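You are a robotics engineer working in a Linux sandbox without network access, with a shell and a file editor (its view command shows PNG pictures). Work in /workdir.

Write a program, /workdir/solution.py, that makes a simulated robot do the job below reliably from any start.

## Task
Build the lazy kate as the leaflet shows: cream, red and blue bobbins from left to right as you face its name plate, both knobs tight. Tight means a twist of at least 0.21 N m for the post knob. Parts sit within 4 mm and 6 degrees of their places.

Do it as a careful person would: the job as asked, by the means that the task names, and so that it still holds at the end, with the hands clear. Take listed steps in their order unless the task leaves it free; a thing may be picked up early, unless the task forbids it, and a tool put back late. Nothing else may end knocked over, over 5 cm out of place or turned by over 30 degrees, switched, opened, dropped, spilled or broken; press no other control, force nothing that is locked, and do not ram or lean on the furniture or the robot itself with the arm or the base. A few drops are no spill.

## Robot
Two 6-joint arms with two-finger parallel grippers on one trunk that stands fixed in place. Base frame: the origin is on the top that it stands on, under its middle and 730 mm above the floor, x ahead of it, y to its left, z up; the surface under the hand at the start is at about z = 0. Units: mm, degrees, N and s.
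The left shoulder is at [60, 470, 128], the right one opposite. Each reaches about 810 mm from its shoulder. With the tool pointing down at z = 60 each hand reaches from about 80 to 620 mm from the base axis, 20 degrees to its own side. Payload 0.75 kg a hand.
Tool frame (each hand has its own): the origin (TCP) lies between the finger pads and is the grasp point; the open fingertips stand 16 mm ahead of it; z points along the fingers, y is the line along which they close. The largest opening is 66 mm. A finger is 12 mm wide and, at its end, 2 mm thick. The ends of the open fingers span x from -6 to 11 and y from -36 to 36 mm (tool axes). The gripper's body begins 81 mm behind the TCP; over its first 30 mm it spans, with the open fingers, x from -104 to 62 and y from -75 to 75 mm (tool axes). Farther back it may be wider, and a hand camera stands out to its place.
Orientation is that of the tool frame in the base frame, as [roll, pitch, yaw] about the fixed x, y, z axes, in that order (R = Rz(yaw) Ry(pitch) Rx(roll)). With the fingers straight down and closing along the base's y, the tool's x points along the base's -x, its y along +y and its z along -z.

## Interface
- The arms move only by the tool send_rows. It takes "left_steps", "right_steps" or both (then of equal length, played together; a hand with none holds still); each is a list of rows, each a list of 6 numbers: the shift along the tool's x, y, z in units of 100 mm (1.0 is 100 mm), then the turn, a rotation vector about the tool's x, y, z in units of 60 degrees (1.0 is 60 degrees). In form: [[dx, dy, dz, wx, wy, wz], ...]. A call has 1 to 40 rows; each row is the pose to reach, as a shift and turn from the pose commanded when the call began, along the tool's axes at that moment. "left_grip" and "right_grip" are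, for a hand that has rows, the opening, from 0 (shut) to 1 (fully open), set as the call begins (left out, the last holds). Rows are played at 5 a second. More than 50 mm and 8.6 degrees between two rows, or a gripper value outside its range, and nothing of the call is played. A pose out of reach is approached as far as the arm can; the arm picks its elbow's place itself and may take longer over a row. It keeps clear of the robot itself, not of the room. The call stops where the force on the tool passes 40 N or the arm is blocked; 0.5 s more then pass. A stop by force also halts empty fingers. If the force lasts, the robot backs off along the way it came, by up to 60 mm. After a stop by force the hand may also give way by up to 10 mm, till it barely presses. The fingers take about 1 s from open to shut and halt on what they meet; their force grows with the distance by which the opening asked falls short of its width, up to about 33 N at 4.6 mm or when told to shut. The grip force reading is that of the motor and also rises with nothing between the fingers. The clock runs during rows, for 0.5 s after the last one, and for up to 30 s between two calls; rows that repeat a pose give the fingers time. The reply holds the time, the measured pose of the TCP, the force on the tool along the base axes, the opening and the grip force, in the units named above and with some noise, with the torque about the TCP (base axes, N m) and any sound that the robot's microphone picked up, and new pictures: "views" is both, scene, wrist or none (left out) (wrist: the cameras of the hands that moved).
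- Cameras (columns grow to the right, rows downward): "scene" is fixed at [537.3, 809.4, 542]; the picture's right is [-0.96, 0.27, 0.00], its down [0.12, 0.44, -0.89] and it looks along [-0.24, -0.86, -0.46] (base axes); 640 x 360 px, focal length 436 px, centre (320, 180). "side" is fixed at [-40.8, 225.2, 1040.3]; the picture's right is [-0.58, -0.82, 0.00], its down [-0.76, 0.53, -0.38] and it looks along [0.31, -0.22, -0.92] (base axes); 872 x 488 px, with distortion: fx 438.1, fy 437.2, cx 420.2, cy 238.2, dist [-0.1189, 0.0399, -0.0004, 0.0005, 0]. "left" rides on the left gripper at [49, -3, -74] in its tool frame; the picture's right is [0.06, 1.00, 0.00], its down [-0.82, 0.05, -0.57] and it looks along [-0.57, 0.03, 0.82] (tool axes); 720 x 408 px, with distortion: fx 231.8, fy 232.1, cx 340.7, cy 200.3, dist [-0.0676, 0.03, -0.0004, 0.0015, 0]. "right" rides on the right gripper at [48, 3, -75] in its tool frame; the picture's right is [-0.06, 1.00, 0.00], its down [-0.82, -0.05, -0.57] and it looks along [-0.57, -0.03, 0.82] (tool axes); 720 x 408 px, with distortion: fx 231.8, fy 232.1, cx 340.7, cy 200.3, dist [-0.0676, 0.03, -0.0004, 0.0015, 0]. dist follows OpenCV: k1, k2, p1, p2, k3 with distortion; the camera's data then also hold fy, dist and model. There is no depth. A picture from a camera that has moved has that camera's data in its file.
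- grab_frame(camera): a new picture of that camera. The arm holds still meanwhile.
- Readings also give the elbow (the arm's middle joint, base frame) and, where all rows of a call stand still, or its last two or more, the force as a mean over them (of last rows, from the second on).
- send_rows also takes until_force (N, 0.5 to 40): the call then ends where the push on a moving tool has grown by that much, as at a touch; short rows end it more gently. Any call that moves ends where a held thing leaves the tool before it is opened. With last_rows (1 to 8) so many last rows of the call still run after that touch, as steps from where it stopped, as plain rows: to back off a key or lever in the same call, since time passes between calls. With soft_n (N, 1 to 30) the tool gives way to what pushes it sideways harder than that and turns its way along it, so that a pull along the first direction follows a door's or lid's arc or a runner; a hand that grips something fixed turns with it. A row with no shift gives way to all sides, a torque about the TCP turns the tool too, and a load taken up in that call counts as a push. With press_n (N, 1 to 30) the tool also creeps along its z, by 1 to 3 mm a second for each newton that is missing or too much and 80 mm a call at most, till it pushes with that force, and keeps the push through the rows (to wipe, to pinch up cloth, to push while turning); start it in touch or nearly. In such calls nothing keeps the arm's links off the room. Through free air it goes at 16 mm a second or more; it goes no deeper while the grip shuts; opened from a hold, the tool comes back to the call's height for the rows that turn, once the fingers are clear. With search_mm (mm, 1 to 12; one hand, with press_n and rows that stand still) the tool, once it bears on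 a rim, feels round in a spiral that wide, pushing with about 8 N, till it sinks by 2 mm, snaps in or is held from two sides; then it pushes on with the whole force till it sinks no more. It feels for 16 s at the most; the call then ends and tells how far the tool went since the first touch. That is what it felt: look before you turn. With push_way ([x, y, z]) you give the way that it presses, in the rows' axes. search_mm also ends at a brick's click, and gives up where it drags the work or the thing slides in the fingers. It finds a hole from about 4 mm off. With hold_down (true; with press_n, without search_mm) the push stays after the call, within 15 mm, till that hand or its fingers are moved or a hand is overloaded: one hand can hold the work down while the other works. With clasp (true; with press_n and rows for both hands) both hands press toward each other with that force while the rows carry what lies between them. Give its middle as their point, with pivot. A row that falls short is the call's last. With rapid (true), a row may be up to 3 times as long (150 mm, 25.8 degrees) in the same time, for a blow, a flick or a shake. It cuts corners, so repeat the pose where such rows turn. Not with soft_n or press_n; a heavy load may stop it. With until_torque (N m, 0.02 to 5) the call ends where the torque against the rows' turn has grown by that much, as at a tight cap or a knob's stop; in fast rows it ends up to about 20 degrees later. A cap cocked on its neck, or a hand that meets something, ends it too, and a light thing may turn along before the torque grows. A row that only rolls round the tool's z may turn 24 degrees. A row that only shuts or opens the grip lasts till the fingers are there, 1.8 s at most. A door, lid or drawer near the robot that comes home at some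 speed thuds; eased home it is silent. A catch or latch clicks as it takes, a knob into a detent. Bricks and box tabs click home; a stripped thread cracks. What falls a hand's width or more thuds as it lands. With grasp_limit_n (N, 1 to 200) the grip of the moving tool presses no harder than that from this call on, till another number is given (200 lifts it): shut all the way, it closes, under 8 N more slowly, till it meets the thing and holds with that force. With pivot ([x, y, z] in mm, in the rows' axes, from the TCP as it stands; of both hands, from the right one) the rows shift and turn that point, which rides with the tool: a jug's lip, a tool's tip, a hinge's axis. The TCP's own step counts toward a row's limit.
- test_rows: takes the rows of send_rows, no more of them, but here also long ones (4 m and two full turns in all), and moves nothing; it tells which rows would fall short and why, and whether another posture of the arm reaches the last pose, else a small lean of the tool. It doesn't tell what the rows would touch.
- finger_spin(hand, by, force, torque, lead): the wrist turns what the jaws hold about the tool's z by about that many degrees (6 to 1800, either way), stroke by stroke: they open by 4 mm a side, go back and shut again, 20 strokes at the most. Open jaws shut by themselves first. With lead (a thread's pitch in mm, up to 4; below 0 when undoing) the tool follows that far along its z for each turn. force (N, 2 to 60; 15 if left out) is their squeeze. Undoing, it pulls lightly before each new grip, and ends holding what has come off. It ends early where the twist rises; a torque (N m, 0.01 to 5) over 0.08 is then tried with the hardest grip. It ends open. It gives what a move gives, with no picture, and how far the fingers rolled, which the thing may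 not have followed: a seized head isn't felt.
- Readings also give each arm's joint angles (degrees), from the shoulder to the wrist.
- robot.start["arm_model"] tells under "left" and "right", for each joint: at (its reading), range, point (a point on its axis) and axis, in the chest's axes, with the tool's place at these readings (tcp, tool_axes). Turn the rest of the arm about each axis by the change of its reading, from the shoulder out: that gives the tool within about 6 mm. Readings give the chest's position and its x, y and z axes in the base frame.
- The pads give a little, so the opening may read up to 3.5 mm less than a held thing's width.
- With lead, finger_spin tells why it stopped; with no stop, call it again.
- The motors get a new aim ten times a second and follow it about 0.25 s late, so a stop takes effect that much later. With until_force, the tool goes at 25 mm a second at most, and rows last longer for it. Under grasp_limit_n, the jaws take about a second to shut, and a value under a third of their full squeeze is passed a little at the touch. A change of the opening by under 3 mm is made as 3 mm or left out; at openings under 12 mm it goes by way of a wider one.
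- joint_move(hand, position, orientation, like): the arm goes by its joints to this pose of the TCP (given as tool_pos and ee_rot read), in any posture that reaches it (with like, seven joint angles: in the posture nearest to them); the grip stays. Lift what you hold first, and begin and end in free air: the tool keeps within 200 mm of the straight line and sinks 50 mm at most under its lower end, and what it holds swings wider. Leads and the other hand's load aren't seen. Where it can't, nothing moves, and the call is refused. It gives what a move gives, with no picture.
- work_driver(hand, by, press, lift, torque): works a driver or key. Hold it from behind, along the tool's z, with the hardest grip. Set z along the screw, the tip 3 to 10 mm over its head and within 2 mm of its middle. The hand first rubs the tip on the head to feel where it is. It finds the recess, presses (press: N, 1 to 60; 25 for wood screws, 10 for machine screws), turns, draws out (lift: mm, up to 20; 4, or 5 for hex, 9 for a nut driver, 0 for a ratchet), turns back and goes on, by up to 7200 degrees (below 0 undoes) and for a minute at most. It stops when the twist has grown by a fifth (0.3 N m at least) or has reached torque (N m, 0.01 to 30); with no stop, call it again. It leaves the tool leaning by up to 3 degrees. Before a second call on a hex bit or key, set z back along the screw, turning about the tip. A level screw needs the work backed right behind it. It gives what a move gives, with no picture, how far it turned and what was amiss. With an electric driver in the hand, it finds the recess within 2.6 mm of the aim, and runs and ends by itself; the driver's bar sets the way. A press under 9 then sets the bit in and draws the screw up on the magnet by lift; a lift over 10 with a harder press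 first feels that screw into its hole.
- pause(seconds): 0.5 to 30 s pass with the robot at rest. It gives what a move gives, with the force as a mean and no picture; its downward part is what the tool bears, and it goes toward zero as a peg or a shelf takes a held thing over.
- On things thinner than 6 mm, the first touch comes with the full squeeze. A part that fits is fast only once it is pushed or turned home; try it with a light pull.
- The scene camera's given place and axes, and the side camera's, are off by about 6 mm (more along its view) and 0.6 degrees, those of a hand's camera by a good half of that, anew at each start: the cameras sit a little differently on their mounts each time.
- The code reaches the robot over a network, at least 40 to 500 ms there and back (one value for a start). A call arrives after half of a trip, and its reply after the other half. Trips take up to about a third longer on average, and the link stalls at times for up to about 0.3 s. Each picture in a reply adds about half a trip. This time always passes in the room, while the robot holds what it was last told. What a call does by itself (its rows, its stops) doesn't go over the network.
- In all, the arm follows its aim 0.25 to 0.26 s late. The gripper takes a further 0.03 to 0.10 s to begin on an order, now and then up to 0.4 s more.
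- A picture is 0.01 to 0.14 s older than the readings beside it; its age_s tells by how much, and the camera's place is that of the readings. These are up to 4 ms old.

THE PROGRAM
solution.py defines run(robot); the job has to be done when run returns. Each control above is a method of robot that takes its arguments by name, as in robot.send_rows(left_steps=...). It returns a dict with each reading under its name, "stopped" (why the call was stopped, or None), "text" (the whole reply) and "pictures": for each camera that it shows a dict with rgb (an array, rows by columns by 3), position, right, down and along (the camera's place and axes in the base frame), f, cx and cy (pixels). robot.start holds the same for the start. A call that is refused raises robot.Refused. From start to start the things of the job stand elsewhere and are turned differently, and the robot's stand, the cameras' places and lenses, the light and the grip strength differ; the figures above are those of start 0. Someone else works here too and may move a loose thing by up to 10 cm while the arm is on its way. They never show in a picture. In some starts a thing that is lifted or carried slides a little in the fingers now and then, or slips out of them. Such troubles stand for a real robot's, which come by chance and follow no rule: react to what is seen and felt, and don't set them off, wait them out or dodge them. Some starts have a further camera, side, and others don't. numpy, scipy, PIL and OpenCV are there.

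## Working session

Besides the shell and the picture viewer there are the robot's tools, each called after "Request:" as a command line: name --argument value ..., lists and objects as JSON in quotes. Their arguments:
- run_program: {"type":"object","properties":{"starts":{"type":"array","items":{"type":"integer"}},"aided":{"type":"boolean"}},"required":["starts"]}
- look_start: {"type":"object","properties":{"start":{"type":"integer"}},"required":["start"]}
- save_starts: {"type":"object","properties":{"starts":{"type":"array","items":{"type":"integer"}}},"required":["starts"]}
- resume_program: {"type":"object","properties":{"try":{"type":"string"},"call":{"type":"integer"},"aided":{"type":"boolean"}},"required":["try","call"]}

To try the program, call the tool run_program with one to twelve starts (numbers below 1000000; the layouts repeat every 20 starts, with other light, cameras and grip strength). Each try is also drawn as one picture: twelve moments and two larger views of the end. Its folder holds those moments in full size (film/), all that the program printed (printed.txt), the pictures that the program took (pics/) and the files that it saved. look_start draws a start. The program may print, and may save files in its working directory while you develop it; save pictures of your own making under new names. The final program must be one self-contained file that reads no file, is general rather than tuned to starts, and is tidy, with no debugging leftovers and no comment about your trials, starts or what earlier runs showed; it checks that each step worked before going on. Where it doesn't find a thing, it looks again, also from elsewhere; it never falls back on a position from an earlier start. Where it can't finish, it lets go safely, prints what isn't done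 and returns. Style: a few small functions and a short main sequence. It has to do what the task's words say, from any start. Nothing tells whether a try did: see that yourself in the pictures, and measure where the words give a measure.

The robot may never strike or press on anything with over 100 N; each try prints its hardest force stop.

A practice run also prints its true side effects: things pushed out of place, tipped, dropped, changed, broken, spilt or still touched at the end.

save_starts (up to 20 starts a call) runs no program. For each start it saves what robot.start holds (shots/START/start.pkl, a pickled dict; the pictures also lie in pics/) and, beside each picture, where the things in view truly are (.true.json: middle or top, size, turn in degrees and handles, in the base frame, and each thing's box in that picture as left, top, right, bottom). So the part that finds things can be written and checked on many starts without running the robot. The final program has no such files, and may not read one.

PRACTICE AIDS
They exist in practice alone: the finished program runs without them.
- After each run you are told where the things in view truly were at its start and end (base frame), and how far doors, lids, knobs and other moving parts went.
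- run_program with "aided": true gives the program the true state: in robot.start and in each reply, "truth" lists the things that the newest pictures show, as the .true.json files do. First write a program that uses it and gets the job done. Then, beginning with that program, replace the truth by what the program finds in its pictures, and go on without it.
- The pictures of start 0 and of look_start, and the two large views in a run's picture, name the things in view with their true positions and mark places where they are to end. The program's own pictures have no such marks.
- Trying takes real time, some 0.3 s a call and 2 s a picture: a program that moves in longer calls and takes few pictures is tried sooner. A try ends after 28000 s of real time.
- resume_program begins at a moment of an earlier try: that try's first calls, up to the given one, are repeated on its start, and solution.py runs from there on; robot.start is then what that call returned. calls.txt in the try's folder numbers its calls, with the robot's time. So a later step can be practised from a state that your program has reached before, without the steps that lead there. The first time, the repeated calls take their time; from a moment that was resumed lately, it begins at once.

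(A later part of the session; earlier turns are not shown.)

```bash
cd /workdir/dev; cat src/50_bench.py src/60_plan.py
```

```text
# ---------------------------------------------------------------- the bench

# Tool poses of the left hand (place, heading, tilt); the right hand's are their mirror images.
PARKED = (230, 400, 290), 0, 0
SURVEY = [((220, 440, 255), 60, -25), ((230, 130, 270), 50, -25), ((240, 110, 250), 90, -20), ((320, 200, 245), -10, 30),
          ((380, 170, 250), -20, -5), ((220, 130, 245), -90, -10), ((430, 390, 245), -100, -25), ((230, 450, 250), -90, 15)]


def posture(arm, place, heading, tilt):
    return arm.joints(pose(np.multiply(place, (1, arm.outward, 1)), pointing(heading * arm.outward, tilt)))


def strain(q):
    """How awkward a posture is: 0 well inside the joints' ranges."""
    room = np.minimum(q - JOINT_LOW, JOINT_HIGH - q)
    return np.sum(np.maximum(1 - room / [30, 20, 25, 60, 18, 60], 0) ** 2) * 3 + abs(q[3]) / 150 + abs(q[5]) / 400


def ways_out(arm, q):
    """Postures above and behind one."""
    T = arm.tool(q)
    lifted = [arm.joints(shifted(T @ pose(-Z * back), Z * up)) for up in (30, 75, 135, 210) for back in (0, 50)]
    return lifted + [p - [0, lean, 0, 0, 0, 0] for p in (q, lifted[3]) for lean in (12, 25)]


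def ways_round(arm, q):
    """Postures all round one, to wriggle out of a tight spot."""
    steps = itertools.product((-45, -25, 0, 25), (-25, 0, 25), (5, 90), [0], [0], (-15, 0, 15))
    return [arm.joints(nudge(arm.tool(q), np.array(step, float))) for step in steps]


def shortest_path(nodes, free):
    """The nodes after the first on the shortest free way to the second, or None."""
    queue, reached = [(0, 0, [0])], set()
    while queue:
        _, length, path = heapq.heappop(queue)
        last = nodes[path[-1]]
        if path[-1] in reached or (length and not free(nodes[path[-2]], last)):
            continue
        if path[-1] == 1:
            return [nodes[k] for k in path[1:]]
        reached.add(path[-1])
        for k, node in enumerate(nodes):
            further = length + norm(node - last) + 5
            heapq.heappush(queue, (further + norm(nodes[1] - node), further, path + [k]))


class Bench:
    """What is known of the table, and how the arms look and travel over it."""

    def __init__(self, robot):
        self.robot = robot
        self.arms = [Arm(robot, side) for side in ('left', 'right')]
        self.board, self.base, self.easel = make_board(), make_base(), make_easel()
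        self.room = make_room([arm.root[:3, 3] for arm in self.arms])
        self.parts, self.views = [], []

    def other(self, arm):
        return self.arms[1 - self.arms.index(arm)]

    def things(self, *without):
        return [self.board, self.base, self.easel, self.room] + [part for part in self.parts if part not in without]

    def seat(self, part, y):
        """Where the part is to end, that far to the left of the base's middle."""
        return self.base.T @ pose((0, y, part.seat))

    def mates(self, part, y):
        """The fitted rods or posts that the part goes onto."""
        return [each for each in self.parts if each.fitted and each.name == part.onto
                and norm((each.T - self.seat(part, y))[:2, 3]) < part.corners[:, 1].max()]

    def obstacles(self, arm, *without):
        return solids_of(self.things(arm.load, *without)) + self.other(arm).solids()

    def ready_for(self, part):
        """The bench as it will be once the steps before this part's are done."""
        later, loose = copy.copy(self), [each for each in self.parts if not each.fitted]
        later.parts = list(self.parts)
        for name, y in itertools.takewhile(lambda step: step[0] != part.name, STEPS):
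            if each := next((each for each in loose if each.name == name), None):
                loose.remove(each)
                later.parts[self.parts.index(each)] = Thing(name, each.solids, T=self.seat(each, y))
        return later

    def look(self, arm, lenience=0.25):
        picture = self.robot.grab_frame(camera=arm.side)['pictures'][arm.side]
        return View(arm, arm.q, picture, self.other(arm).solids() + arm.solids()[-2:], lenience)

    def route(self, arm, goal, opening):
        """Postures to pass through on a free way to the goal, as far from everything as can be had."""
        obstacles = Obstacles(self.obstacles(arm))

        def room(q):
            load = arm.load.placed(arm.tool(q) @ arm.grip) if arm.load else []
            return obstacles.clearance(arm.solids(q, opening) + load, arm.own_room(q, opening)) if arm.allows(q, -7) else -99

        def roomy(q):
            return room(q) > min(margin, *(r - 1 + 0.15 * norm(arm.tool(q)[:3, 3] - p) for r, p in ends))

        def free(a, b):
            steps = int(max(np.abs(b - a).max() / 4, norm(gap(arm.tool(a), arm.tool(b))[:3]) / min(margin + 2, 12))) + 2
            postures = np.linspace(a, b, steps)
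            return all(map(roomy, np.vstack([postures[2::5], postures])))

        ends = [(room(q), arm.tool(q)[:3, 3]) for q in (arm.q, goal)]
        stops = [*ways_out(arm, arm.q), *ways_out(arm, goal), posture(arm, *PARKED), posture(arm, (300, 200, 380), -30, 20)]
        tight = [near for q in (arm.q, goal) if room(q) < 19 for near in ways_round(arm, q)]
        for margin, more in ((19, []), (10, []), (4, []), (4, tight), (1, tight)):
            if path := shortest_path([arm.q, goal, *filter(roomy, stops + more)], free):
                return path
        raise Trouble('no free way for the %s arm' % arm.side)

    def travel(self, arm, goal, opening=None):
        widest = arm.opening if opening is None else max(opening, arm.opening)
        for stop in self.route(arm, goal, widest):
            if np.abs(stop - arm.q).max() > 2:
                arm.swing(stop, opening)
        if opening is not None and abs(arm.opening - opening) > 3:
            arm.set_opening(opening)

    def park(self, arm):
        self.travel(arm, posture(arm, *PARKED), MAX_OPENING)

    def park_both(self):
        for arm in sorted(self.arms, key=lambda arm: arm.opening, reverse=True):
            self.park(arm)

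    def viewpoints(self, arm, place, subject=(), keep_clear=(), unlike=(), slopes=(25, 45, 70), nearest=150):
        """Postures from which the arm's camera sees a place, the best first.

        Nearness counts, and a line of sight across the headings in `unlike`.
        """
        ranked = []
        for reach, slope, heading in itertools.product(nearest + np.array([0, 40, 90, 160, 250]), slopes, range(0, 360, 15)):
            ray, R = pointing(heading, 90 - slope)[:, 2], pointing(heading, 76 - slope)
            q = arm.joints(pose(place - ray * reach - R @ CAMERA, R))
            if arm.allows(q, 3):
                across = sum(min(abs(np.sin((heading - other) * RAD)), 0.8) for other in unlike)
                ranked.append((reach / 100 + strain(q) - 4 * across, q, place - ray * reach))
        obstacles = Obstacles(self.obstacles(arm) + list(keep_clear))
        points = place + 7 * np.array([X, -X, Y, -Y, Z])
        screens = self.obstacles(arm, *subject)
        for _, q, eye in sorted(ranked, key=lambda entry: entry[0]):
            if not hidden(eye, points, screens).any() and obstacles.clearance(arm.solids(q, MAX_OPENING), arm.own_room(q, MAX_OPENING)) > 18:
                yield q

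    def look_at(self, arm, place, lenience=0.0, **how):
        """Bring the camera to see a place; None where it cannot."""
        for q in itertools.islice(self.viewpoints(arm, place, **how), 3):
            try:
                self.travel(arm, q, MAX_OPENING)
            except Trouble:
                continue
            return self.look(arm, lenience)

    def survey(self, aside):
        """Picture the whole table with both hands; `aside` (0, 1 or 2) varies from where."""
        self.views = []
        for arm in self.arms:
            arm.swing(posture(arm, *PARKED), MAX_OPENING)
        for arm in self.arms:
            shots = []
            for place, heading, tilt in SURVEY:
                arm.swing(posture(arm, place + aside * np.array([12, -25, 0]), heading - aside * 12, tilt))
                shots.append((arm.q, self.robot.grab_frame(camera=arm.side)['pictures'][arm.side]))
            arm.swing(posture(arm, *PARKED))
            arm.green = board_green([picture for _, picture in shots])
            self.views += [View(arm, q, picture, self.other(arm).solids() + arm.solids(q)[-2:]) for q, picture in shots]

    def calibrate(self):
        for aside in range(3):
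            self.survey(aside)
            if calibrate(self.views, self.arms, self.board, self.base) > SURE:
                self.easel.T = self.board.T
                return
        raise Lost('the kit board and the base are not where the cameras can make them out')

    def look_round(self, place, subject=(), count=2, unlike=(), **how):
        """Views of a place from different sides."""
        views = []
        self.park_both()
        for arm in sorted(self.arms, key=lambda arm: norm(arm.root[:3, 3] - place)):
            while len(views) < count and (view := self.look_at(arm, place, subject=subject, unlike=[*unlike, *(v.heading for v in views)], **how)):
                views.append(view)
            self.park(arm)
        return views

    def closer_look(self, part):
        """Check a doubtful find from nearby, and tell how well it holds up."""
        part.views = self.look_round(part.T[:3, 3], [part], slopes=(50, 70), lenience=part.lenience)
        share, part.T = best_pose(part.views, part, level(part), part.T[:3, 3], self.things(part))
        say('closer', part.name, share, part.T[:3, 3], part.T[2, 2])
        return share

    def find(self, part, views):
        """Search the views for a part, and add it to the known things."""
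        last, fits = part.T, candidates(views, part, self.things())
        self.parts.append(part)
        for share, part.T in fits[:3]:
            part.views = views
            if share > CLEAR or (share > 0.2 and self.closer_look(part) > SURE):
                part.straighten()
                say('found', part.name, share, part.T[:3, 3], part.T[2, 2])
                return True
        self.parts.remove(part)
        part.T = last
        return False

    def search(self, part):
        """Look for a part all over the table, from other places than at first."""
        for aside in (1, 2):
            self.park_both()
            self.survey(aside)
            if self.find(part, self.views):
                return
        raise Lost('a %s is nowhere to be seen' % part.name)

    def find_again(self, part):
        """Look for a part that is no longer where it was: first round about there, then everywhere."""
        self.parts, last = [each for each in self.parts if each is not part], part.T[:3, 3]
        if not self.find(part, self.look_round(np.r_[last[:2], 50], count=3, slopes=(55, 75), nearest=240)):
            self.search(part)
        part.seen_twice = norm(part.T[:3, 3] - last) < 6

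    def find_name_plate(self):
        """Turn the base's frame so that its x points away from someone who faces the name plate."""
        ys = np.tile(np.arange(-140, 141, 4), 3)
        face = apply(self.base.T, np.c_[np.full(len(ys), -55.5), ys, np.repeat((23, 29, 35), len(ys) // 3)])
        for view in self.look_round(apply(self.base.T, (-64, 0, 30)), count=1, slopes=(25, 45), unlike=[90]):
            hue, seen = sample(view.tone, view.project(face))[:, :2], view.sees(face, self.things())
            middle, ends = hue[seen & (abs(ys) < 40)], hue[seen & (abs(ys) > 60)]
            if min(len(middle), len(ends)) > 10:
                say('plate', view.eye, np.median(middle, axis=0) * 100, np.median(ends, axis=0) * 100, len(middle), len(ends))
                if norm(np.median(middle, axis=0) - np.median(ends, axis=0)) < 0.2:
                    self.base.T = self.base.T @ pose(R=turn(Z * 180))
                return
        raise Lost('the side of the base that has the name plate cannot be made out')


# ---------------------------------------------------------------- choosing grasps

HOVER = 25.0    # how far above its mouth a part is first measured
LIFT = 45.0

# The pose of the part while the fingers shut or open, and how wide they stand round it.
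Stance = namedtuple('Stance', 'cost T opening')
Plan = namedtuple('Plan', 'cost part arm grasp take leave')


def backed(T, share=1.0):
    """Where the open hand stands before it comes to a tool pose, and after it."""
    return shifted(T @ pose(-Z * 30 * share), Z * 35 * share)


class Site:
    """A place where one arm is to take or leave a part."""

    def __init__(self, bench, arm, part, options, top):
        """options are (cost, pose of the part); top is the height to which the part is lifted there."""
        self.arm, self.part, self.options, self.top = arm, part, options, top
        placed = bench.obstacles(arm, part)
        middle = min(T[2, 3] for _, T in options)
        low = [apply(T, solid.corners)[:, 2].max() < middle for solid, T in placed]
        self.floors = Obstacles([pair for pair, is_low in zip(placed, low) if is_low])
        self.walls = Obstacles([pair for pair, is_low in zip(placed, low) if not is_low])

    def reachable(self, G):
        """The options that the arm reaches with this grasp, the easiest first."""
        found = []
        for cost, T in self.options:
            if (T @ G)[2, 2] < -0.2 and self.arm.allows(q := self.arm.joints(T @ G), 2):
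                found.append((cost + strain(q), T))
        return sorted(found, key=lambda entry: entry[0])

    def room(self, tool, rise, opening):
        """The hand's least clearance on its ways in and out; fingertips may all but touch the floor."""
        least = 12.0
        for T in (tool, backed(tool, 0.4), backed(tool), shifted(tool, Z * rise / 2), shifted(tool, Z * rise)):
            q = self.arm.joints(T)
            solids = self.arm.solids(q, opening)
            if least < 2.5 or not self.arm.allows(q) or self.floors.clearance(solids[0:4:2], 1) < -0.8:
                return 0.0
            least = min(least, self.arm.own_room(q, opening))
            least = self.floors.clearance([solids[1], *solids[3:]], self.walls.clearance(solids, least))
        return least

    def best(self, G, reachable, bound):
        """The cheapest stance under the bound, or None."""
        best = None
        for cost, T in reachable:
            for extra, opening in ((0, min(self.part.width + 18, MAX_OPENING)), (1, self.part.width + 8)):
                if cost + extra < bound and (room := self.room(T @ G, self.top - T[2, 3], opening)) >= 2.5:
                    total = cost + extra + ((12 - room) / 5) ** 2
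                    if total < bound:
                        best, bound = Stance(total, T, opening), total
        return best


def best_plan(bench, part, goals, top, grasps):
    """The best way for either arm to bring the part to one of the goals, given as (cost, pose)."""
    tries, best = [], None
    for arm in bench.arms:
        sites = Site(bench, arm, part, part.as_gripped(), part.T[2, 3] + LIFT), Site(bench, arm, part, goals, top)
        for G, cost in grasps:
            if all(lists := [site.reachable(G) for site in sites]):
                tries.append((cost + lists[0][0][0] + lists[1][0][0], cost, arm, G, sites, lists))
    for _, cost, arm, G, sites, lists in sorted(tries, key=lambda entry: entry[0]):
        bound = (best.cost if best else 99) - cost
        take = sites[0].best(G, lists[0], bound - lists[1][0][0])
        leave = take and sites[1].best(G, lists[1], bound - take.cost)
        if leave:
            best = Plan(cost + take.cost + leave.cost, part, arm, G, take, leave)
    return best


def seat_goals(part, seat):
    return [(drop / 25, shifted(T, Z * drop)) for T in part.alike(seat) for drop in part.drops]


def fitting_plan(bench, part, seat):
    return best_plan(bench.ready_for(part), part, seat_goals(part, seat), part.entry + HOVER, part.grasps)


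def leaving_stance(bench, arm, goals, top):
    """The best of the goals for the part in the hand as it is gripped now, or None."""
    site, G = Site(bench, arm, arm.load, goals, top), inv(arm.grip)
    return site.best(G, site.reachable(G), 99)


def free_spots(bench, part, R):
    """Poses for the part on bare parts of the board, the roomiest and most central first."""
    floors = bench.board.solids[:2] + bench.room.solids[:1]
    obstacles, spots = Obstacles([pair for pair in solids_of(bench.things(part)) if pair[0] not in floors]), []
    headings = (0,) if R is UPRIGHT else range(0, 360, 45)
    for x, y, heading in itertools.product((-130, -60, 0, 55, 132), range(-360, 361, 60), headings):
        T = bench.board.T @ pose((x, y, BOARD_TOP - (part.corners @ R[2]).min()), turn(Z * heading) @ R)
        if (room := obstacles.clearance(part.placed(T), 35)) > 10:
            spots.append((abs(T[1, 3]) / 20 + norm(T[:2, 3] - part.T[:2, 3]) / 15 - room, T))
    return [T for _, T in sorted(spots, key=lambda spot: spot[0])]


def moving_plan(bench, part, spot):
    return best_plan(bench, part, [(0, T) for T in part.alike(spot)], spot[2, 3] + LIFT, part.grasps + part.spare_grasps)


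def staging_plan(bench, part, seat):
    """A way to set the part down where and how it can be gripped better."""
    now, plans = part.T, []
    for R in (*part.rests, ON_SIDE):
        for spot in free_spots(bench, part, R)[:16]:
            if plan := moving_plan(bench, part, spot):
                part.T = spot
                onward = fitting_plan(bench, part, seat)
                if R is not part.rests[0] and not onward:
                    onward = moving_plan(bench, part, laid(part, part.rests[0], spot[:3, 3], bench.board, bench.base))
                part.T = now
                if onward or (R is ON_SIDE and now[2, 2] < -0.7):
                    plans.append((plan.cost + (onward.cost if onward else 10) + norm((spot - now)[:3, 3]) / 60, plan))
        if plans:
            return min(plans, key=lambda entry: entry[0])[1]


def drawing_plan(bench, rail):
    """A way to draw a rail that lies flat and too near the leaflet toward the robot; its stances are tool poses."""
    beyond = apply(inv(bench.board.T), rail.T[:3, 3])[0] - 120
    across = np.cross(rail.T[:3, 1], Z)
    across *= np.sign(across[0]) / norm(across)
    if beyond < 8 or across[0] < 0.7 or abs(rail.T[2, 0]) > 0.4:
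        return None
    edge = max(apply(rail.T, rail.corners * (1, 0, 1)), key=lambda point: point[2] + 0.4 * point @ across)
    for tilt, slide in itertools.product((30, 37, 44, 51), (0, 35, -35)):
        tip = edge + across * 6 - Z * 4 + rail.T[:3, 1] * slide
        start = pose(tip, pointing(heading_of(across), tilt)) @ pose((-9, 0, -16))
        end = shifted(start, -across * (max(beyond, 20) + 2))
        for arm in sorted(bench.arms, key=lambda arm: norm(arm.root[:3, 3] - tip)):
            site = Site(bench, arm, rail, [(0, shifted(rail.T, Z * 3))], 0)
            if min(site.room(T, 0, MAX_OPENING) for T in (start, end)) > 3:
                return Plan(0, rail, arm, None, Stance(0, start, MAX_OPENING), Stance(0, end, MAX_OPENING))
```

```bash
cd /workdir/dev; cat src/70_work.py src/80_job.py
```

```text
# ---------------------------------------------------------------- taking and leaving

def carry(arm, T, pace=15.0, **options):
    """Move the part in the hand straight to a pose."""
    arm.move(T @ inv(arm.grip), pace, **options)


def holds(arm, part):
    return -5.5 < arm.opening - part.width < 3


def check_hold(arm, part):
    if not holds(arm, part):
        raise Trouble('the %s is not in the %s hand' % (part.name, arm.side))


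def confirm(bench, arm, part):
    """Refit a loose part with a picture from where the hand is.  Gives the correction."""
    before, others, view = part.T, bench.things(part), bench.look(arm)
    try_pose([view] + nearest_views(part.views, before[:3, 3], others, 3), part, before, others, (3, 3, 1, 3, 3, 3), (12, 8, 5, 3, 2))
    share, count = support([view], part, others + [part])
    say('confirm', part.name, share, count, gap(part.T, before))
    least, part.seen_twice = 0.3 if part.seen_twice else 0.5, False
    if share < least or count < 15:
        part.T = before
        raise Trouble('the %s is not where it was' % part.name)
    return part.T @ inv(before)


def pick_up(bench, plan):
    """Grip the part and lift it; False if it lies so differently that the plan no longer holds."""
    part, arm, stance = plan.part, plan.arm, plan.take
    bench.travel(arm, arm.joints(backed(stance.T @ plan.grasp)), stance.opening)
    source = confirm(bench, arm, part) @ stance.T
    if norm(gap(source, stance.T)[:3]) > 5 or norm((source - stance.T)[:3, 2]) > 0.15:
        return False
    tool = source @ plan.grasp
    arm.move(backed(tool, 0.2), 12)
    arm.settle(backed(tool, 0.2), 1.5, 2)
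    arm.move(tool, 5, touching=True)
    miss = gap(tool, arm.tool())[:3]
    if norm(miss) > 3:
        arm.move(shifted(tool, miss * min(1, 6 / norm(miss))), 5, touching=True)
    left = gap(tool, arm.tool())[:3]
    arm.set_opening(0)
    say('grip', miss, left, arm.opening)
    check_hold(arm, part)
    arm.load, arm.grip = part, pose(apply(inv(arm.tool()), source[:3, 3]) * (1, 0, 1), plan.grasp[:3, :3].T)
    roof = Obstacles(bench.easel.placed())
    lift = next((z for z in (LIFT, 30) if roof.clearance(part.placed(shifted(source, Z * z))) > 8), 20)
    arm.move(shifted(arm.tool(), Z * lift), 7)
    check_hold(arm, part)
    return True


def let_go(arm, opening):
    arm.load = None
    arm.set_opening(opening)
    arm.move(backed(arm.tool()), 10)


def set_down(bench, arm, stance):
    part = arm.load
    bench.travel(arm, arm.joints(shifted(stance.T, Z * LIFT) @ inv(arm.grip)))
    measure(bench, arm, [bench.look(arm)])
    carry(arm, shifted(stance.T, Z * 8))
    carry(arm, shifted(stance.T, Z * -2), 4, touching=True)
    let_go(arm, stance.opening)
    part.T, part.views = stance.T, [bench.look(arm)]


def restage(bench, plan):
    """Move a part to where it can be gripped better."""
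    if pick_up(bench, plan):
        set_down(bench, plan.arm, plan.leave)


def put_aside(bench, arm):
    """Set the part in the hand down on the board: the way it lies best, or else the way it is held."""
    part = arm.load
    for R in (*part.rests, part.T[:3, :3]):
        spots = free_spots(bench, part, R)[:16]
        goals = [(0, T) for spot in spots for T in part.alike(spot)]
        if goals and (stance := leaving_stance(bench, arm, goals, spots[0][2, 3] + LIFT)):
            return set_down(bench, arm, stance)


def draw_nearer(bench, plan):
    """Press the open fingertips on the far edge of the rail and draw it toward the robot."""
    rail, arm, start, end = plan.part, plan.arm, plan.take.T, plan.leave.T
    bench.travel(arm, arm.joints(backed(start)), MAX_OPENING)
    confirm(bench, arm, rail)
    arm.move(shifted(start, Z * 8), 10)
    arm.move(shifted(start, Z * -4), 4, touching=True)
    say('press', gap(arm.tool(), start))
    arm.move(shifted(end, Z * -4), 4, touching=True)
    say('pulled', gap(arm.tool(), end))
    arm.move(shifted(arm.tool(), Z * 15), 5)
    arm.move(backed(arm.tool()))
    rail.T = shifted(rail.T, gap(end, start)[:3])
    bench.find_again(rail)


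# ---------------------------------------------------------------- fitting

STROKE = 150    # the wrist turns from -STROKE to STROKE degrees
TIGHT = 0.3     # N m; well over the 0.21 that is asked for


def play_of(mates):
    """The spreads of rods or posts that may lean in their holes."""
    return {mate: pivoted(mate.T, at_height(mate.T, BASE_TOP - 10)[:3, 3], UPRIGHT, (0.4, 0.4, 0.3, 1, 1, 0.5)) for mate in mates}


def measure(bench, arm, views, mates=()):
    """Fit the part in the hand, the base and the part's mates.  Gives how well the views agree."""
    part, tool, base = arm.load, arm.tool(), bench.base.T
    held, others = part.T, bench.things(part)
    pad = apply(tool, (4, 0, 10))
    spread, fits = pivoted(held, pad, tool[:3, :3], (5, 1, 5, 1, 8, 1)), []
    for drop, swing in itertools.product((0, 10), (0, 12, -12, 25, -25)):
        guess = pose(pad - Z * drop, turn(tool[:3, 1] * swing)) @ shifted(held, -pad)
        share, T = try_pose(views, part, guess, others, spread, (14, 10, 7, 5, 3, 2))
        fits.append((share - 0.05 * bool(fits), T))
        if fits[0][0] > 0.6:
            break
    part.T = max(fits, key=lambda fit: fit[0])[1]
    adjust(views, others + [part], {part: spread, bench.base: on_table(0.7, 0.2), **play_of(mates)}, (8, 5, 3, 2, 2))
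    for each in bench.parts:
        if each.fitted and each not in mates:
            each.T = bench.base.T @ inv(base) @ each.T
    arm.hold(part)
    share = support(views, part, others + [part])[0]
    say('measure', share, len(fits), gap(part.T, held), 'base', gap(bench.base.T, base)[[0, 1, 5]], support(views, bench.base, others + [part])[0])
    return share


def lined_up(bench, part, y):
    """The seat as the mates truly stand, turned as nearly like the part as may be."""
    seat, mates = bench.seat(part, y), bench.mates(part, y)
    if mates:
        tops = np.array([apply(mate.T, Z * 77) for mate in mates])
        seat = pose((*tops.mean(0)[:2], seat[2, 3]), seat[:3, :3])
        if len(mates) > 1:
            seat[:3, :3] = turn(Z * (heading_of(tops[0] - tops[1]) + 90))
    seat = min(part.alike(seat), key=lambda T: norm(gap(T, part.T)[3:]))
    return nudge(seat, np.r_[0, 0, 0, 0, 0, gap(part.T, seat)[5]]) if len(part.spins) > 4 else seat


def watch(bench, arm, y, stance, headings):
    """Bring the other hand's camera to see, from the side, where the part is to go in."""
    part, mates = arm.load, bench.mates(arm.load, y)
    down = stance.T @ inv(arm.grip)
    ways = [at_height(down, z) for z in np.linspace(down[2, 3], arm.tool()[2, 3], 4)] + [backed(down)]
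    swept = [pair for T in ways for pair in arm.solids(arm.joints(T), MAX_OPENING)]
    mouth = np.r_[stance.T[:2, 3], part.entry + part.corners[:, 2].min() + 3]
    unlike = [heading_of(down[:3, 1]) - 90] * 2 + headings[-1:]
    return bench.look_at(bench.other(arm), mouth, 0.25, subject=[part, bench.base, *mates], keep_clear=swept, unlike=unlike, slopes=(15, 30, 45))


def line_up(bench, arm, y, stance, headings):
    """Bring the part in the hand to just above its mouth; False if it has slid or is not seen well."""
    part, helper, grip = arm.load, bench.other(arm), arm.grip
    side = watch(bench, arm, y, stance, headings)
    say('watch', side and side.eye, side and side.heading - heading_of(arm.tool()[:3, 1]) + 90)
    headings += [side.heading] if side else []
    for moves in range(5):
        check_hold(arm, part)
        before = part.T
        share = measure(bench, arm, [bench.look(arm)] + ([bench.look(helper) if moves else side] if side else []), bench.mates(part, y))
        if share < 0.35 or norm(gap(arm.grip, grip)[3:]) > 6 or norm(gap(arm.grip, grip)[:3]) > 10:
            return False
        hover = at_height(lined_up(bench, part, y), part.entry + 4)
        if moves and norm(gap(part.T, before)[:3]) < 1.5 and norm(gap(hover, part.T)[:2]) < 0.6 + 0.2 * moves:
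            break
        carry(arm, hover, 8)
        arm.settle(hover @ inv(arm.grip), 0.8)
    return True


def sink(arm, T, pace, slack):
    """Lower the part in the hand toward a pose, and tell whether it gets within `slack` of that height."""
    carry(arm, T, pace, touching=True)
    say('sink', T[2, 3], gap(arm.load.T, T))
    return arm.load.T[2, 3] < T[2, 3] + slack


def lower(bench, arm, y, stance):
    """Slide the part home from just above its mouth and let go; False if it sticks."""
    part, height = arm.load, stance.T[2, 3]
    goal = lined_up(bench, part, y)
    if not sink(arm, at_height(goal, part.entry - 9), 3, 4.5):
        return False
    goal[:2, 3] = bench.seat(part, y)[:2, 3]
    ways = np.array([0 * X, X, -X, Y, -Y]) * 3
    any(sink(arm, shifted(at_height(goal, part.entry - 18), way), 3, 5) for way in ways)
    depth, slack = (3, 7) if height <= part.seat else (0, 15)
    if not any(sink(arm, shifted(at_height(goal, height - depth), way), 7, slack) for way in ways):
        return False
    let_go(arm, stance.opening)
    return True


def twist_of(arm, reply):
    """The torque with which the thing in the hand resists a clockwise turn."""
    return -np.dot(reply[arm.side + '_wrist_torque'], arm.tool()[:3, 2])


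def over_knob(knob, heading):
    return pose((*knob.T[:2, 3], knob.seat + 11.5), pointing(heading, 0))


def regrip(bench, arm, knob, angle, inset):
    """Open, wind the wrist back to an angle, see where the knob is, and shut on it with its axis at tool x = inset."""
    arm.set_opening(45)
    arm.roll(angle, 20)
    before = knob.T
    share, T = try_pose([bench.look(arm)], knob, before, bench.things(knob), (3, 3, 2, 0.3, 0.3, 0.1), (12, 8, 5, 3, 2))
    knob.T = T if share > SURE else before
    say('regrip', share, gap(T, before)[:3], T[2, 3])
    arm.settle(over_knob(knob, heading_of(arm.tool()[:3, 1]) - 90) @ pose(-X * inset), 1.2, 3)
    arm.set_opening(0)
    check_hold(arm, knob)


def tighten(bench, arm, knob, free):
    """Turn on in small steps with the middle of the pads; whether the twist gets to TIGHT over `free`."""
    regrip(bench, arm, knob, -30, 4)
    start, twists = arm.tool()[:3, 3], [0, 0]
    while min(twists[-2:]) < TIGHT:
        slipping = arm.opening < knob.width - 3 or norm(arm.tool()[:3, 3] - start) > 3.5
        if slipping or len(twists) > 24 or (len(twists) > 10 and max(twists) < 0.1):
            break
        twists.append(twist_of(arm, arm.roll(arm.aim[5] + np.clip((TIGHT - twists[-1]) * 20, 1.5, 4), 5)) - free)
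    say('tighten', np.array(twists[2:]) * 100, free * 100, arm.opening, arm.tool()[:3, 3] - start, (inv(arm.tool()) @ knob.T)[:3, 3])
    return min(twists[-2:]) >= TIGHT


def turn_down(bench, arm, knob):
    """Turn a knob that sits on its stud, stroke by stroke, until it is tight."""
    free = [0.04]
    for _ in range(14):
        regrip(bench, arm, knob, -STROKE, 0.5)
        reply = arm.roll(STROKE, 12, until_torque=0.12)
        say('stroke', arm.q[5], twist_of(arm, reply) * 100, arm.opening, arm.tool()[:3, 3] - knob.T[:3, 3])
        if not reply['stopped']:
            free.append(twist_of(arm, reply))
        elif tighten(bench, arm, knob, np.clip(np.median(free), 0, 0.1)):
            return let_go(arm, 45)
    raise Trouble('a knob does not come tight')


def screw_on(bench, arm, y):
    """Start the knob on its stud from just above it and turn it tight; False if it does not take."""
    knob, goal = arm.load, lined_up(bench, arm.load, y)
    carry(arm, at_height(goal, knob.entry - 10), 3, touching=True)
    say('on stud', gap(knob.T, goal)[:3])
    bench.park(bench.other(arm))
    arm.roll(STROKE, 12, until_torque=0.25)
    say('started', gap(knob.T, goal)[:3])
    if knob.T[2, 3] > knob.entry - 4.5:
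        return False
    arm.load, knob.T = None, at_height(goal, knob.T[2, 3])
    turn_down(bench, arm, knob)
    return True


def screw_on_again(bench, knob):
    """Go back to a knob that has been left on its stud, and turn it tight."""
    arm = min(bench.arms, key=lambda arm: norm((arm.root - knob.T)[:3, 3]))
    over = over_knob(knob, heading_of((knob.T - arm.root)[:3, 3]))
    bench.travel(arm, arm.joints(backed(over)), 45)
    confirm(bench, arm, knob)
    arm.move(over, 8)
    turn_down(bench, arm, knob)


def insert(bench, arm, y):
    """Put the part in the hand into or onto its place."""
    part, headings = arm.load, []
    for _ in range(5):
        bench.park(bench.other(arm))
        stance = leaving_stance(bench, arm, seat_goals(part, bench.seat(part, y)), part.entry + HOVER)
        if not stance:
            break
        bench.travel(arm, arm.joints(at_height(stance.T, part.entry + HOVER) @ inv(arm.grip)))
        if line_up(bench, arm, y, stance, headings):
            if screw_on(bench, arm, y) if part.name == 'knob' else lower(bench, arm, y, stance):
                return
        carry(arm, at_height(part.T, part.entry + HOVER), 7)
    raise Trouble('the %s does not go into its place' % part.name)


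def is_seated(bench, part, y, views):
    """Whether the views show the part in its place; they also show how its mates lean now."""
    seat, others, before = bench.seat(part, y), bench.things(part), part.T
    share, T = try_pose(views, part, seat, others, (2, 2, 2, 1, 1, 1), (9, 6, 4, 3, 2))
    part.fitted = share > SURE and norm(gap(T, seat)[:2]) < 4 and abs(gap(T, seat)[2]) < 3
    if not part.fitted:
        part.T = before
    elif mates := bench.mates(part, y):
        adjust(views, others + [part], play_of(mates), (12, 8, 5, 3, 2), [part, bench.base])
    say('seated', share, gap(T, seat), [(apply(m.T, Z * 77) - seat[:3, 3])[:2].round(1) for m in bench.mates(part, y)])
    return part.fitted


def is_stuck(bench, part, views):
    """Whether the views show the part somewhere between its mouth and its seat."""
    before = part.T
    heights = np.arange(part.entry, part.seat, -8)
    share, T = max((try_pose(views, part, at_height(before, z), bench.things(part), (3, 3, 4, 5, 5, 3)) for z in heights), key=lambda fit: fit[0])
    say('stuck', share, T[:3, 3])
    part.T, part.views = T if share > 0.55 else before, views
    return share > 0.55


# ---------------------------------------------------------------- the job

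def take_stock(bench):
    """Find every part of the kit, the tall ones first."""
    bobbins = [Bobbin(colour) for colour in ('red', 'blue', 'cream')]
    for part in [Post(), Post(), Rod(), Rod(), Rod(), *bobbins, Rail(), Whorl(), Whorl(), Whorl(), Knob(), Knob()]:
        if not bench.find(part, bench.views):
            bench.search(part)


def look_again(bench, plan):
    bench.find_again(plan.part)


def choose(bench, name, y, bound=99):
    """What to do next about a loose part of this name, and the plan for it; over the bound, it is rather moved first."""
    parts = sorted((part for part in bench.parts if part.name == name and not part.fitted),
                   key=lambda part: norm((part.T - bench.seat(part, y))[:2, 3]))
    plans = sorted(filter(None, (fitting_plan(bench, part, bench.seat(part, y)) for part in parts)), key=lambda plan: plan.cost)
    if plans and plans[0].cost < bound:
        return pick_up, plans[0]
    for part in parts:
        if name == 'rail' and (plan := drawing_plan(bench, part)):
            return draw_nearer, plan
        if plan := staging_plan(bench, part, bench.seat(part, y)):
            return restage, plan
    if plans:
        return pick_up, plans[0]
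    for part in parts:
        if not part.seen_twice:
            return look_again, Plan(0, part, None, None, None, None)
    raise Lost('a %s lies where no hand can grip it' % name)


def recover(bench, part, y):
    """Sort things out after a mishap with this part."""
    seat = bench.seat(part, y)
    at_seat = norm((part.T - seat)[:2, 3]) < 15
    for arm in bench.arms:
        if arm.load and holds(arm, part):
            if at_seat:
                carry(arm, at_height(part.T, part.entry + HOVER), 7)
            bench.park(bench.other(arm))
            return put_aside(bench, arm)
        if arm.load or arm.opening < part.width + 5:
            let_go(arm, min(part.width + 14, MAX_OPENING))
    views = at_seat and bench.look_round(seat[:3, 3], [part, *bench.mates(part, y)], slopes=(25, 45))
    if not (views and (is_seated(bench, part, y, views) or is_stuck(bench, part, views))):
        bench.find_again(part)
    elif part.name == 'knob':
        part.fitted, part.views = False, views
        screw_on_again(bench, part)
        if not is_seated(bench, part, y, bench.look_round(seat[:3, 3], [part], slopes=(25, 45))):
            raise Trouble('the knob is tight but not down')


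def fit(bench, name, y, only_ready=False):
    """One step of the leaflet, tried again after mishaps; or only bring the part to where it can be gripped."""
    part, troubled = None, False
    for attempt in range(20):
        try:
            if troubled and part:
                recover(bench, part, y)
            troubled = False
            if arm := next((arm for arm in bench.arms if arm.load), None):
                insert(bench, arm, y)
                troubled = not is_seated(bench, part, y, [bench.look(each) for each in bench.arms])
                continue
            bench.park_both()
            if part and part.fitted:
                return
            action, plan = choose(bench, name, y, 5.5 if only_ready and attempt < 3 else 99)
            part = plan.part
            say('PLAN', part.name, action.__name__, plan.arm and plan.arm.side, plan.cost, part.T[:3, 3], plan.leave and plan.leave.T[:3, 3])
            if only_ready and action is pick_up:
                return
            action(bench, plan)
        except Trouble as trouble:
            say('TROUBLE', trouble)
            troubled = True
    raise Lost('the %s could not be fitted' % name)


def stand_clear(bench):
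    """Put down whatever is still held and take both hands away."""
    for arm in bench.arms:
        with suppress(Trouble):
            if arm.load:
                put_aside(bench, arm)
    for arm in bench.arms:
        with suppress(Trouble):
            if arm.load or arm.opening < 30:
                let_go(arm, MAX_OPENING)
            bench.park(arm)


def run(robot):
    bench, steps = Bench(robot), list(STEPS)
    say('begin', bench)
    try:
        bench.calibrate()
        take_stock(bench)
        bench.find_name_plate()
        fit(bench, 'rail', 0, only_ready=True)
        while steps:
            fit(bench, *steps[0])
            steps.pop(0)
        print('The lazy kate is built, and both knobs are tight.')
    except (Trouble, Lost) as reason:
        say('LOST', reason)
        print('Stopped: %s. Not fitted: %s.' % (reason, ', '.join(name for name, _ in steps)))
        stand_clear(bench)
```

```bash
cd /workdir/dev; cat tr.sh; ./tr.sh 020_start105 440 560 | cut -c1-200; echo ------; ./tr.sh 020_start117 410 535 | cut -c1-200
```

```text
#!/bin/bash
# short trace: tr.sh RUN [from-call [to-call]]
awk -v a=${2:-0} -v b=${3:-99999} '($1+0>=a && $1+0<=b)' /workdir/runs/$1/trace.txt | sed 's/  */ /g; s/\[ /[/g; s/ \]/]/g; s/ t[0-9]* / /' | cut -c1-150
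440 grip [0.1 0.8 -2.7] [0.1 0.8 -2.7] 25.60
447 watch [151.8 -20. 229.] 118.00
448 measure 0.85 1 [-0.7 0.9 -2.3 0.4 -0.8 0.1] base [0.2 0. -0.] 0.99
454 measure 0.85 1 [0.8 -0.3 2.9 -0.4 -0.5 0.] base [0.4 0. 0.1] 0.96
459 measure 0.88 1 [0. -0.2 0. -0. -0.3 0.] base [-0.1 -0. -0.] 0.94
460 sink 177.50 [1.5 -1.9 8.6 -1. -0.7 -0.]
466 watch [408.9 -109.8 292.] 208.45
467 measure 0.89 1 [0.5 -1.1 0.8 0.4 -0.1 -0.] base [-0.5 0.1 0.] 0.88
472 measure 0.87 1 [-1. 0.6 -0.5 0.2 0.3 -0.2] base [-0.1 0.2 -0.] 0.92
475 measure 0.85 1 [0.1 -0.1 -0.7 0. -0.6 -0.] base [-0. 0. 0.] 0.93
476 sink 177.50 [1. -1. 2.9 -0.4 -0.3 0.]
477 sink 168.50 [1.8 -1.8 5. -0.6 -0.4 0.2]
478 sink 156.50 [2.7 -3.4 16.6 -2.2 -1.4 0.3]
479 sink 156.50 [0.1 -3. 16.6 -2. -1.1 0.1]
480 sink 156.50 [5.7 -2.8 16.5 -2.4 -1.3 0.3]
481 sink 156.50 [2.7 -4.3 16.1 -2.2 -1.2 0.3]
482 sink 156.50 [4.2 -1.2 16.7 -2. -0.9 0.4]
490 watch [149.5 -18.9 229.3] 117.80
491 measure 0.90 1 [0.4 -0.2 1.6 -5.7 1.7 0.] base [0.2 0. 0.] 0.96
496 measure 0.87 1 [-0.1 1. -0.6 0.2 0.9 -0.] base [0.2 0. -0.] 0.94
503 watch [156.4 -71.5 295.2] 133.12
504 measure 0.77 1 [-0.3 -1.1 -0.2 -0.1 0.4 0.1] base [-0.1 0.2 0.] 0.96
508 measure 0.93 1 [0.2 0.7 -0.1 -0. 1. -0.1] base [0.1 0.1 -0.] 0.80
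514 measure 0.84 1 [-0. 0.1 0. 0. 0. 0.] base [0. 0.1 -0.] 0.96
515 sink 177.50 [0.2 -0.4 2.1 -0.3 -0.2 0.1]
516 sink 168.50 [0.4 -0.4 -1.2 0.1 0.1 0.1]
517 sink 156.50 [0.1 -0. 1.3 -0.1 -0.1 -0.1]
521 seated 0.75 [0.2 0. -4. -2.1 0.3 -0.3] [array([3.5, 129.7]), array([1. , -132.1])]
559 closer rail 0.00 [573.4 45.2 7.] 1.00
------
415 measure 0.64 1 [0. 0.1 -0.2 -0. 0. -0.3] base [0.1 -0.1 -0.] 0.96
416 sink 112.50 [-0.1 0.1 0.8 0.2 -0.1 0.2]
417 sink 103.50 [-0.3 -0. 1.3 0.1 -0.1 0.1]
418 sink 100.00 [0. -0.1 0.2 0. 0. 0.1]
422 seated 0.73 [-0.1 -0. -1.4 0.1 -0.1 0.6] []
425 PLAN rail pick_up left 0.60 [329.3 381.3 16.] [300.5 21. 159.5]
427 confirm rail 0.98 176 [0.5 -1.4 -0.9 -0.3 0.4 0.]
430 grip [0.6 1.5 -0.7] [0.6 1.5 -0.7] 25.20
436 watch [109.7 -79.4 300.9] 117.83
437 measure 0.88 1 [-0.1 -0.3 -0.8 0.5 -2.4 0.] base [0. 0.2 -0.1] 0.98
443 measure 0.85 1 [0.3 0.3 1.9 0. 2.6 -0.1] base [-0. -0. -0.] 0.95
449 measure 0.80 1 [-0.4 -0. 0.2 0. -0.5 -0.2] base [0.2 0.3 0.] 0.94
454 measure 0.83 1 [0.5 -0.1 -0.1 -0. 0.5 0.2] base [0. -0.1 -0.] 0.91
455 sink 177.50 [1.2 -0.1 0.6 -0.2 0.3 0.6]
456 sink 168.50 [1.9 -0.1 5.4 -0.6 -0.1 0.6]
457 sink 168.50 [-0.7 -0.6 5.4 -0.6 0.2 0.5]
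458 sink 168.50 [4.2 -0.3 5.6 -0.5 -0.1 0.4]
459 sink 168.50 [0.1 -1.7 5.6 -0.4 -0.2 0.1]
460 sink 168.50 [2.3 0.5 5.7 -0.7 -0.2 0.5]
461 sink 156.50 [2.1 -3.4 17.4 -2.2 -0.5 0.6]
462 sink 156.50 [-0.5 -3.3 17.4 -2.2 -0.4 0.5]
463 sink 156.50 [5.3 -3. 17.3 -2.2 -0.5 0.6]
464 sink 156.50 [2.3 -4.4 16.9 -2.3 -0.5 0.6]
465 sink 156.50 [3.3 -1.8 17.5 -2.2 -0.5 0.8]
472 watch [430. -112.3 231.5] 222.82
473 measure 0.83 1 [-0.2 -0. 0.7 -6.4 0. -0.] base [-0.3 -0. 0.1] 0.88
480 watch [109.8 -80.2 300.6] 117.70
481 measure 0.89 1 [-0.1 -0.1 -1.1 -0. 0.7 -0.1] base [0.2 -0.3 -0.] 0.90
487 measure 0.84 1 [0.3 0.7 0.1 0.1 -0.3 0.2] base [-0. 0. -0.] 0.93
488 sink 177.50 [-0.4 0.5 1.2 -0.1 -0.2 0.2]
489 sink 168.50 [-0.4 0.3 0.4 0. -0.1 0.1]
490 sink 156.50 [-0. -0.2 2.7 -0.2 -0.2 0.1]
494 seated 0.78 [-0.8 0.6 -5. -2. 0.5 0.7] [array([-2.2, 130.8]), array([2.2, -132.2])]
533 closer rail 0.00 [564.3 -13.1 7.] 1.00
```

```bash
cd /workdir/dev; cat rp.py; ls ../runs/020_start105/pics | tail -80 | tr '\n' ' '; sed -n '470,495p' ../runs/020_start105/calls.txt | cut -c1-200
```

```text
from devlib import *
exec(source(99))
def say(*a): print(*[round(x, 2) if isinstance(x, float) else x for x in a])
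def make_part(n):
    return Bobbin(n.split()[0]) if 'bobbin' in n else dict(rod=Rod, whorl=Whorl, post=Post, rail=Rail, knob=Knob)[n]()
class Replay:
    def __init__(s, run):
        s.L = load(run); s.run = run
    def state(s, call, after=False):
        idx = range(call, len(s.L)) if after else range(call, -1, -1)
        return next(s.L[i][2]['note']['state'] for i in idx if 'state' in s.L[i][2].get('note', {}))
    def reading(s, call): return next(s.L[i][2] for i in range(call, -1, -1) if 'left_ee_rot' in s.L[i][2])
    def bench(s, call, after=False):
        b = Bench(Fake(s.L[0][2])); st = s.state(call, after)
        b.board.T = b.easel.T = st['board']; b.base.T = st['base']
        for n, T, f in st['parts']:
            p = make_part(n); p.T, p.fitted = T, f; b.parts.append(p)
        for a, d in zip(b.arms, st['arms']):
            a.error, a.green, a.sag, a.way, a.aim, a.grip = d['error'], d['green'], d['sag'], d['way'], d['aim'], d['grip']
            a.load = b.parts[d['load']] if d['load'] is not None else None
            a.read(s.reading(call))
        return b
    def view(s, b, call):
        side, p = list(s.L[call][2]['pictures'].items())[0]
        for a in b.arms: a.read(s.reading(call))
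        a = b.arms[side == 'right']
        return View(a, a.q, dict(p, rgb=rgb(p)), b.other(a).solids() + a.solids()[-2:], 0.25 * (call > s.pics()[15]))
    def pics(s, lo=0, hi=9999): return [i for i, e in enumerate(s.L) if e[0] == 'grab_frame' and lo <= i <= hi]
    def survey(s, b): return [s.view(b, i) for i in s.pics()[:16]]
def shot(R, call, name=None, after=True, scale=2, size=(460, 400), plain=False):
    try: b = R.bench(call, after)
    except StopIteration: b = R.bench(call)
    v = R.view(b, call); loads = [a.load for a in b.arms if a.load]
    im = cv2.resize(v.rgb, None, fx=scale, fy=scale, interpolation=cv2.INTER_CUBIC) if plain else draw(v, [b.base] + b.parts, scale, b.things())
    at = loads[0].T[:3, 3] if loads else v.tool[:3, 3] + v.tool[:3, 2] * 40
    if name is not None: at = np.array(name, float)
    im = crop(v, im, at, *size, scale).copy(); cv2.putText(im, '%s %d' % (R.run[:11], call), (4, 16), 0, 0.5, (255, 255, 0), 1)
    return im
if __name__ == '__main__':
    R = Replay(sys.argv[1]); plain = 'p' in sys.argv[2:]; full = 'f' in sys.argv[2:]; calls = []
    for a in sys.argv[2:]:
        if '-' in a: calls += R.pics(*map(int, a.split('-')))
        elif a.isdigit(): calls.append(int(a))
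    sheet([shot(R, c, plain=plain, **(dict(scale=1, size=(720, 408)) if full else {})) for c in calls], min(2 if full else 3, len(calls)))
def why(b, arm, part, T, G, opening):
    """Names the closest obstacle for each key pose."""
    out = []
    named = [(t.name + str(i), pair) for t in b.things(part) for i, pair in enumerate(t.placed())] + [('robot', p) for p in b.other(arm).solids()]
    tool = T @ G
    for P in (tool, backed(tool), shifted(tool, Z * 45)):
        q = arm.joints(P); S = arm.solids(q, opening)
        d = sorted((Obstacles([pair]).clearance([s], 15), n, k) for n, pair in named for k, s in enumerate(S))[:3]
        out.append(('' if arm.allows(q) else 'LIMIT %s ' % q.round()) + ' '.join('%s/%d:%.1f' % (n, k, c) for c, n, k in d if c < 15))
    return ' | '.join(out)
559_left.json 559_left.png 560_right.json 560_right.png 565_left.json 565_left.png 566_right.json 566_right.png 572_left.json 572_left.png 573_right.json 573_right.png 580_left.json 580_left.png 582_left.json 582_left.png 584_left.json 584_left.png 586_left.json 586_left.png 588_left.json 588_left.png 590_left.json 590_left.png 592_left.json 592_left.png 594_left.json 594_left.png 597_right.json 597_right.png 599_right.json 599_right.png 602_right.json 602_right.png 604_right.json 604_right.png 606_right.json 606_right.png 608_right.json 608_right.png 610_right.json 610_right.png 612_right.json 612_right.png 615_left.json 615_left.png 618_left.json 618_left.png 623_left.json 623_left.png 626_left.json 626_left.png 628_left.json 628_left.png 630_left.json 630_left.png 632_left.json 632_left.png 634_left.json 634_left.png 636_left.json 636_left.png 638_left.json 638_left.png 641_right.json 641_right.png 643_right.json 643_right.png 645_right.json 645_right.png 647_right.json 647_right.png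 649_right.json 649_right.png 651_right.json 651_right.png 653_right.json 653_right.png 655_right.json 655_right.png 470 982.4 s send_rows
471 982.8 s grab_frame
472 983.2 s grab_frame
473 984.8 s send_rows
474 985.2 s grab_frame
475 985.7 s grab_frame
476 989.1 s send_rows
477 991.4 s send_rows
478 993.4 s send_rows
479 995.7 s send_rows
480 998.0 s send_rows
481 1000.3 s send_rows
482 1002.6 s send_rows
483 1005.7 s send_rows
484 1011.2 s send_rows
485 1012.5 s send_rows
486 1014.7 s send_rows
487 1019.0 s send_rows
488 1020.8 s send_rows
489 1022.1 s send_rows
490 1022.5 s grab_frame
491 1023.0 s grab_frame
492 1025.4 s send_rows
493 1026.6 s send_rows
494 1027.9 s send_rows
495 1028.3 s grab_frame
```

```bash
cd /workdir/dev; grep -h "sink 1[567][0-9].50" ../runs/0{16,20}_start*/trace.txt /dev/null | wc -l; for r in ../runs/0{16,20}_start*; do echo -n "$(basename $r): "; awk '/PLAN rail pick_up/{p=1} /PLAN (rod|knob|whorl|post)/{p=0} p && /sink/' $r/trace.txt | sed 's/  */ /g; s/\[ /[/g' | awk '{gsub(/\[/,"",$5); printf "%s:(%s,%s,%s) ", $4,$5,$6,$7}' | cut -c1-250; echo; done
```

```text
103
016_start43: 
016_start51: 177.50:(-0.,-0.,2.8) 168.50:(0.6,0.8,2.4) 156.50:(0.5,0.6,3.2) 

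016_start55: 177.50:(0.1,1.,8.4) 177.50:(-0.1,-0.3,1.2) 168.50:(-0.6,0.7,4.7) 156.50:(-0.1,4.2,16.3) 156.50:(-2.7,4.4,16.2) 156.50:(2.6,1.2,2.4) 

016_start58: 177.50:(0.7,0.6,-0.1) 168.50:(0.9,0.5,4.4) 156.50:(1.2,4.2,16.) 156.50:(-1.3,4.,16.) 156.50:(3.7,4.1,15.8) 156.50:(1.1,2.1,15.6) 156.50:(0.7,6.2,15.7) 177.50:(0.5,-0.3,0.8) 168.50:(0.1,-0.4,0.1) 156.50:(-0.1,0.9,2.5) 

016_start59: 177.50:(-0.1,-0.2,0.6) 168.50:(0.5,0.5,4.) 156.50:(0.6,-0.4,3.) 

016_start64: 177.50:(1.4,-3.4,8.2) 177.50:(-0.1,-1.9,8.5) 177.50:(-0.1,-0.7,1.7) 168.50:(1.7,0.6,1.4) 156.50:(1.5,0.,2.4) 

016_start77: 177.50:(-1.2,0.2,1.6) 168.50:(-0.7,0.3,2.2) 156.50:(-1.1,0.1,3.1) 

016_start81: 177.50:(0.5,-0.,-3.2) 168.50:(-0.2,-0.6,-0.7) 156.50:(-0.1,-0.6,2.5) 

016_start86: 
016_start87: 177.50:(0.4,0.1,-2.4) 168.50:(-0.1,0.5,-1.8) 156.50:(0.5,-0.3,2.7) 

016_start89: 177.50:(-0.2,0.7,3.8) 168.50:(0.2,1.3,5.1) 168.50:(-1.,0.4,2.8) 156.50:(0.9,1.7,2.8) 

016_start93: 177.50:(0.8,0.5,0.6) 168.50:(1.5,0.9,2.1) 159.50:(1.,0.2,0.7) 

020_start100: 177.50:(0.4,0.3,-0.2) 168.50:(0.3,0.4,0.8) 156.50:(0.6,1.,3.3) 

020_start102: 
020_start103: 177.50:(-0.1,-0.4,1.3) 168.50:(0.2,-0.7,1.1) 156.50:(0.5,0.,3.) 

020_start104: 177.50:(1.4,-2.3,8.8) 177.50:(0.5,-0.2,2.1) 168.50:(1.1,0.6,5.6) 168.50:(-0.7,-1.4,5.8) 168.50:(2.3,0.4,5.2) 168.50:(-0.5,-2.9,5.1) 168.50:(0.7,1.5,5.) 156.50:(1.4,-4.5,16.6) 156.50:(-1.3,-4.2,16.6) 156.50:(3.5,-3.6,16.6) 156.50:(1.8,-5.6,16.4) 156.5

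020_start105: 177.50:(1.5,-1.9,8.6) 177.50:(1.,-1.,2.9) 168.50:(1.8,-1.8,5.) 156.50:(2.7,-3.4,16.6) 156.50:(0.1,-3.,16.6) 156.50:(5.7,-2.8,16.5) 156.50:(2.7,-4.3,16.1) 156.50:(4.2,-1.2,16.7) 177.50:(0.2,-0.4,2.1) 168.50:(0.4,-0.4,-1.2) 156.50:(0.1,-0.,1.3) 

020_start106: 177.50:(-0.1,0.3,5.1) 177.50:(-0.3,0.9,4.7) 177.50:(-0.1,-0.2,-2.8) 168.50:(-0.8,-0.7,-1.1) 156.50:(-0.4,-0.5,2.1) 

020_start108: 177.50:(-0.4,-0.1,1.2) 168.50:(-0.4,-0.5,0.9) 156.50:(0.,-0.3,2.6) 

020_start112: 
020_start114: 177.50:(-0.2,0.1,0.) 168.50:(1.,0.5,-0.2) 156.50:(0.1,-1.4,3.4) 

020_start116: 
020_start117: 177.50:(1.2,-0.1,0.6) 168.50:(1.9,-0.1,5.4) 168.50:(-0.7,-0.6,5.4) 168.50:(4.2,-0.3,5.6) 168.50:(0.1,-1.7,5.6) 168.50:(2.3,0.5,5.7) 156.50:(2.1,-3.4,17.4) 156.50:(-0.5,-3.3,17.4) 156.50:(5.3,-3.,17.3) 156.50:(2.3,-4.4,16.9) 156.50:(3.3,-1.8,17.5) 177

020_start118: 177.50:(-0.1,-0.2,-3.4) 168.50:(0.3,0.6,0.3) 156.50:(-0.1,0.9,2.2) 
```

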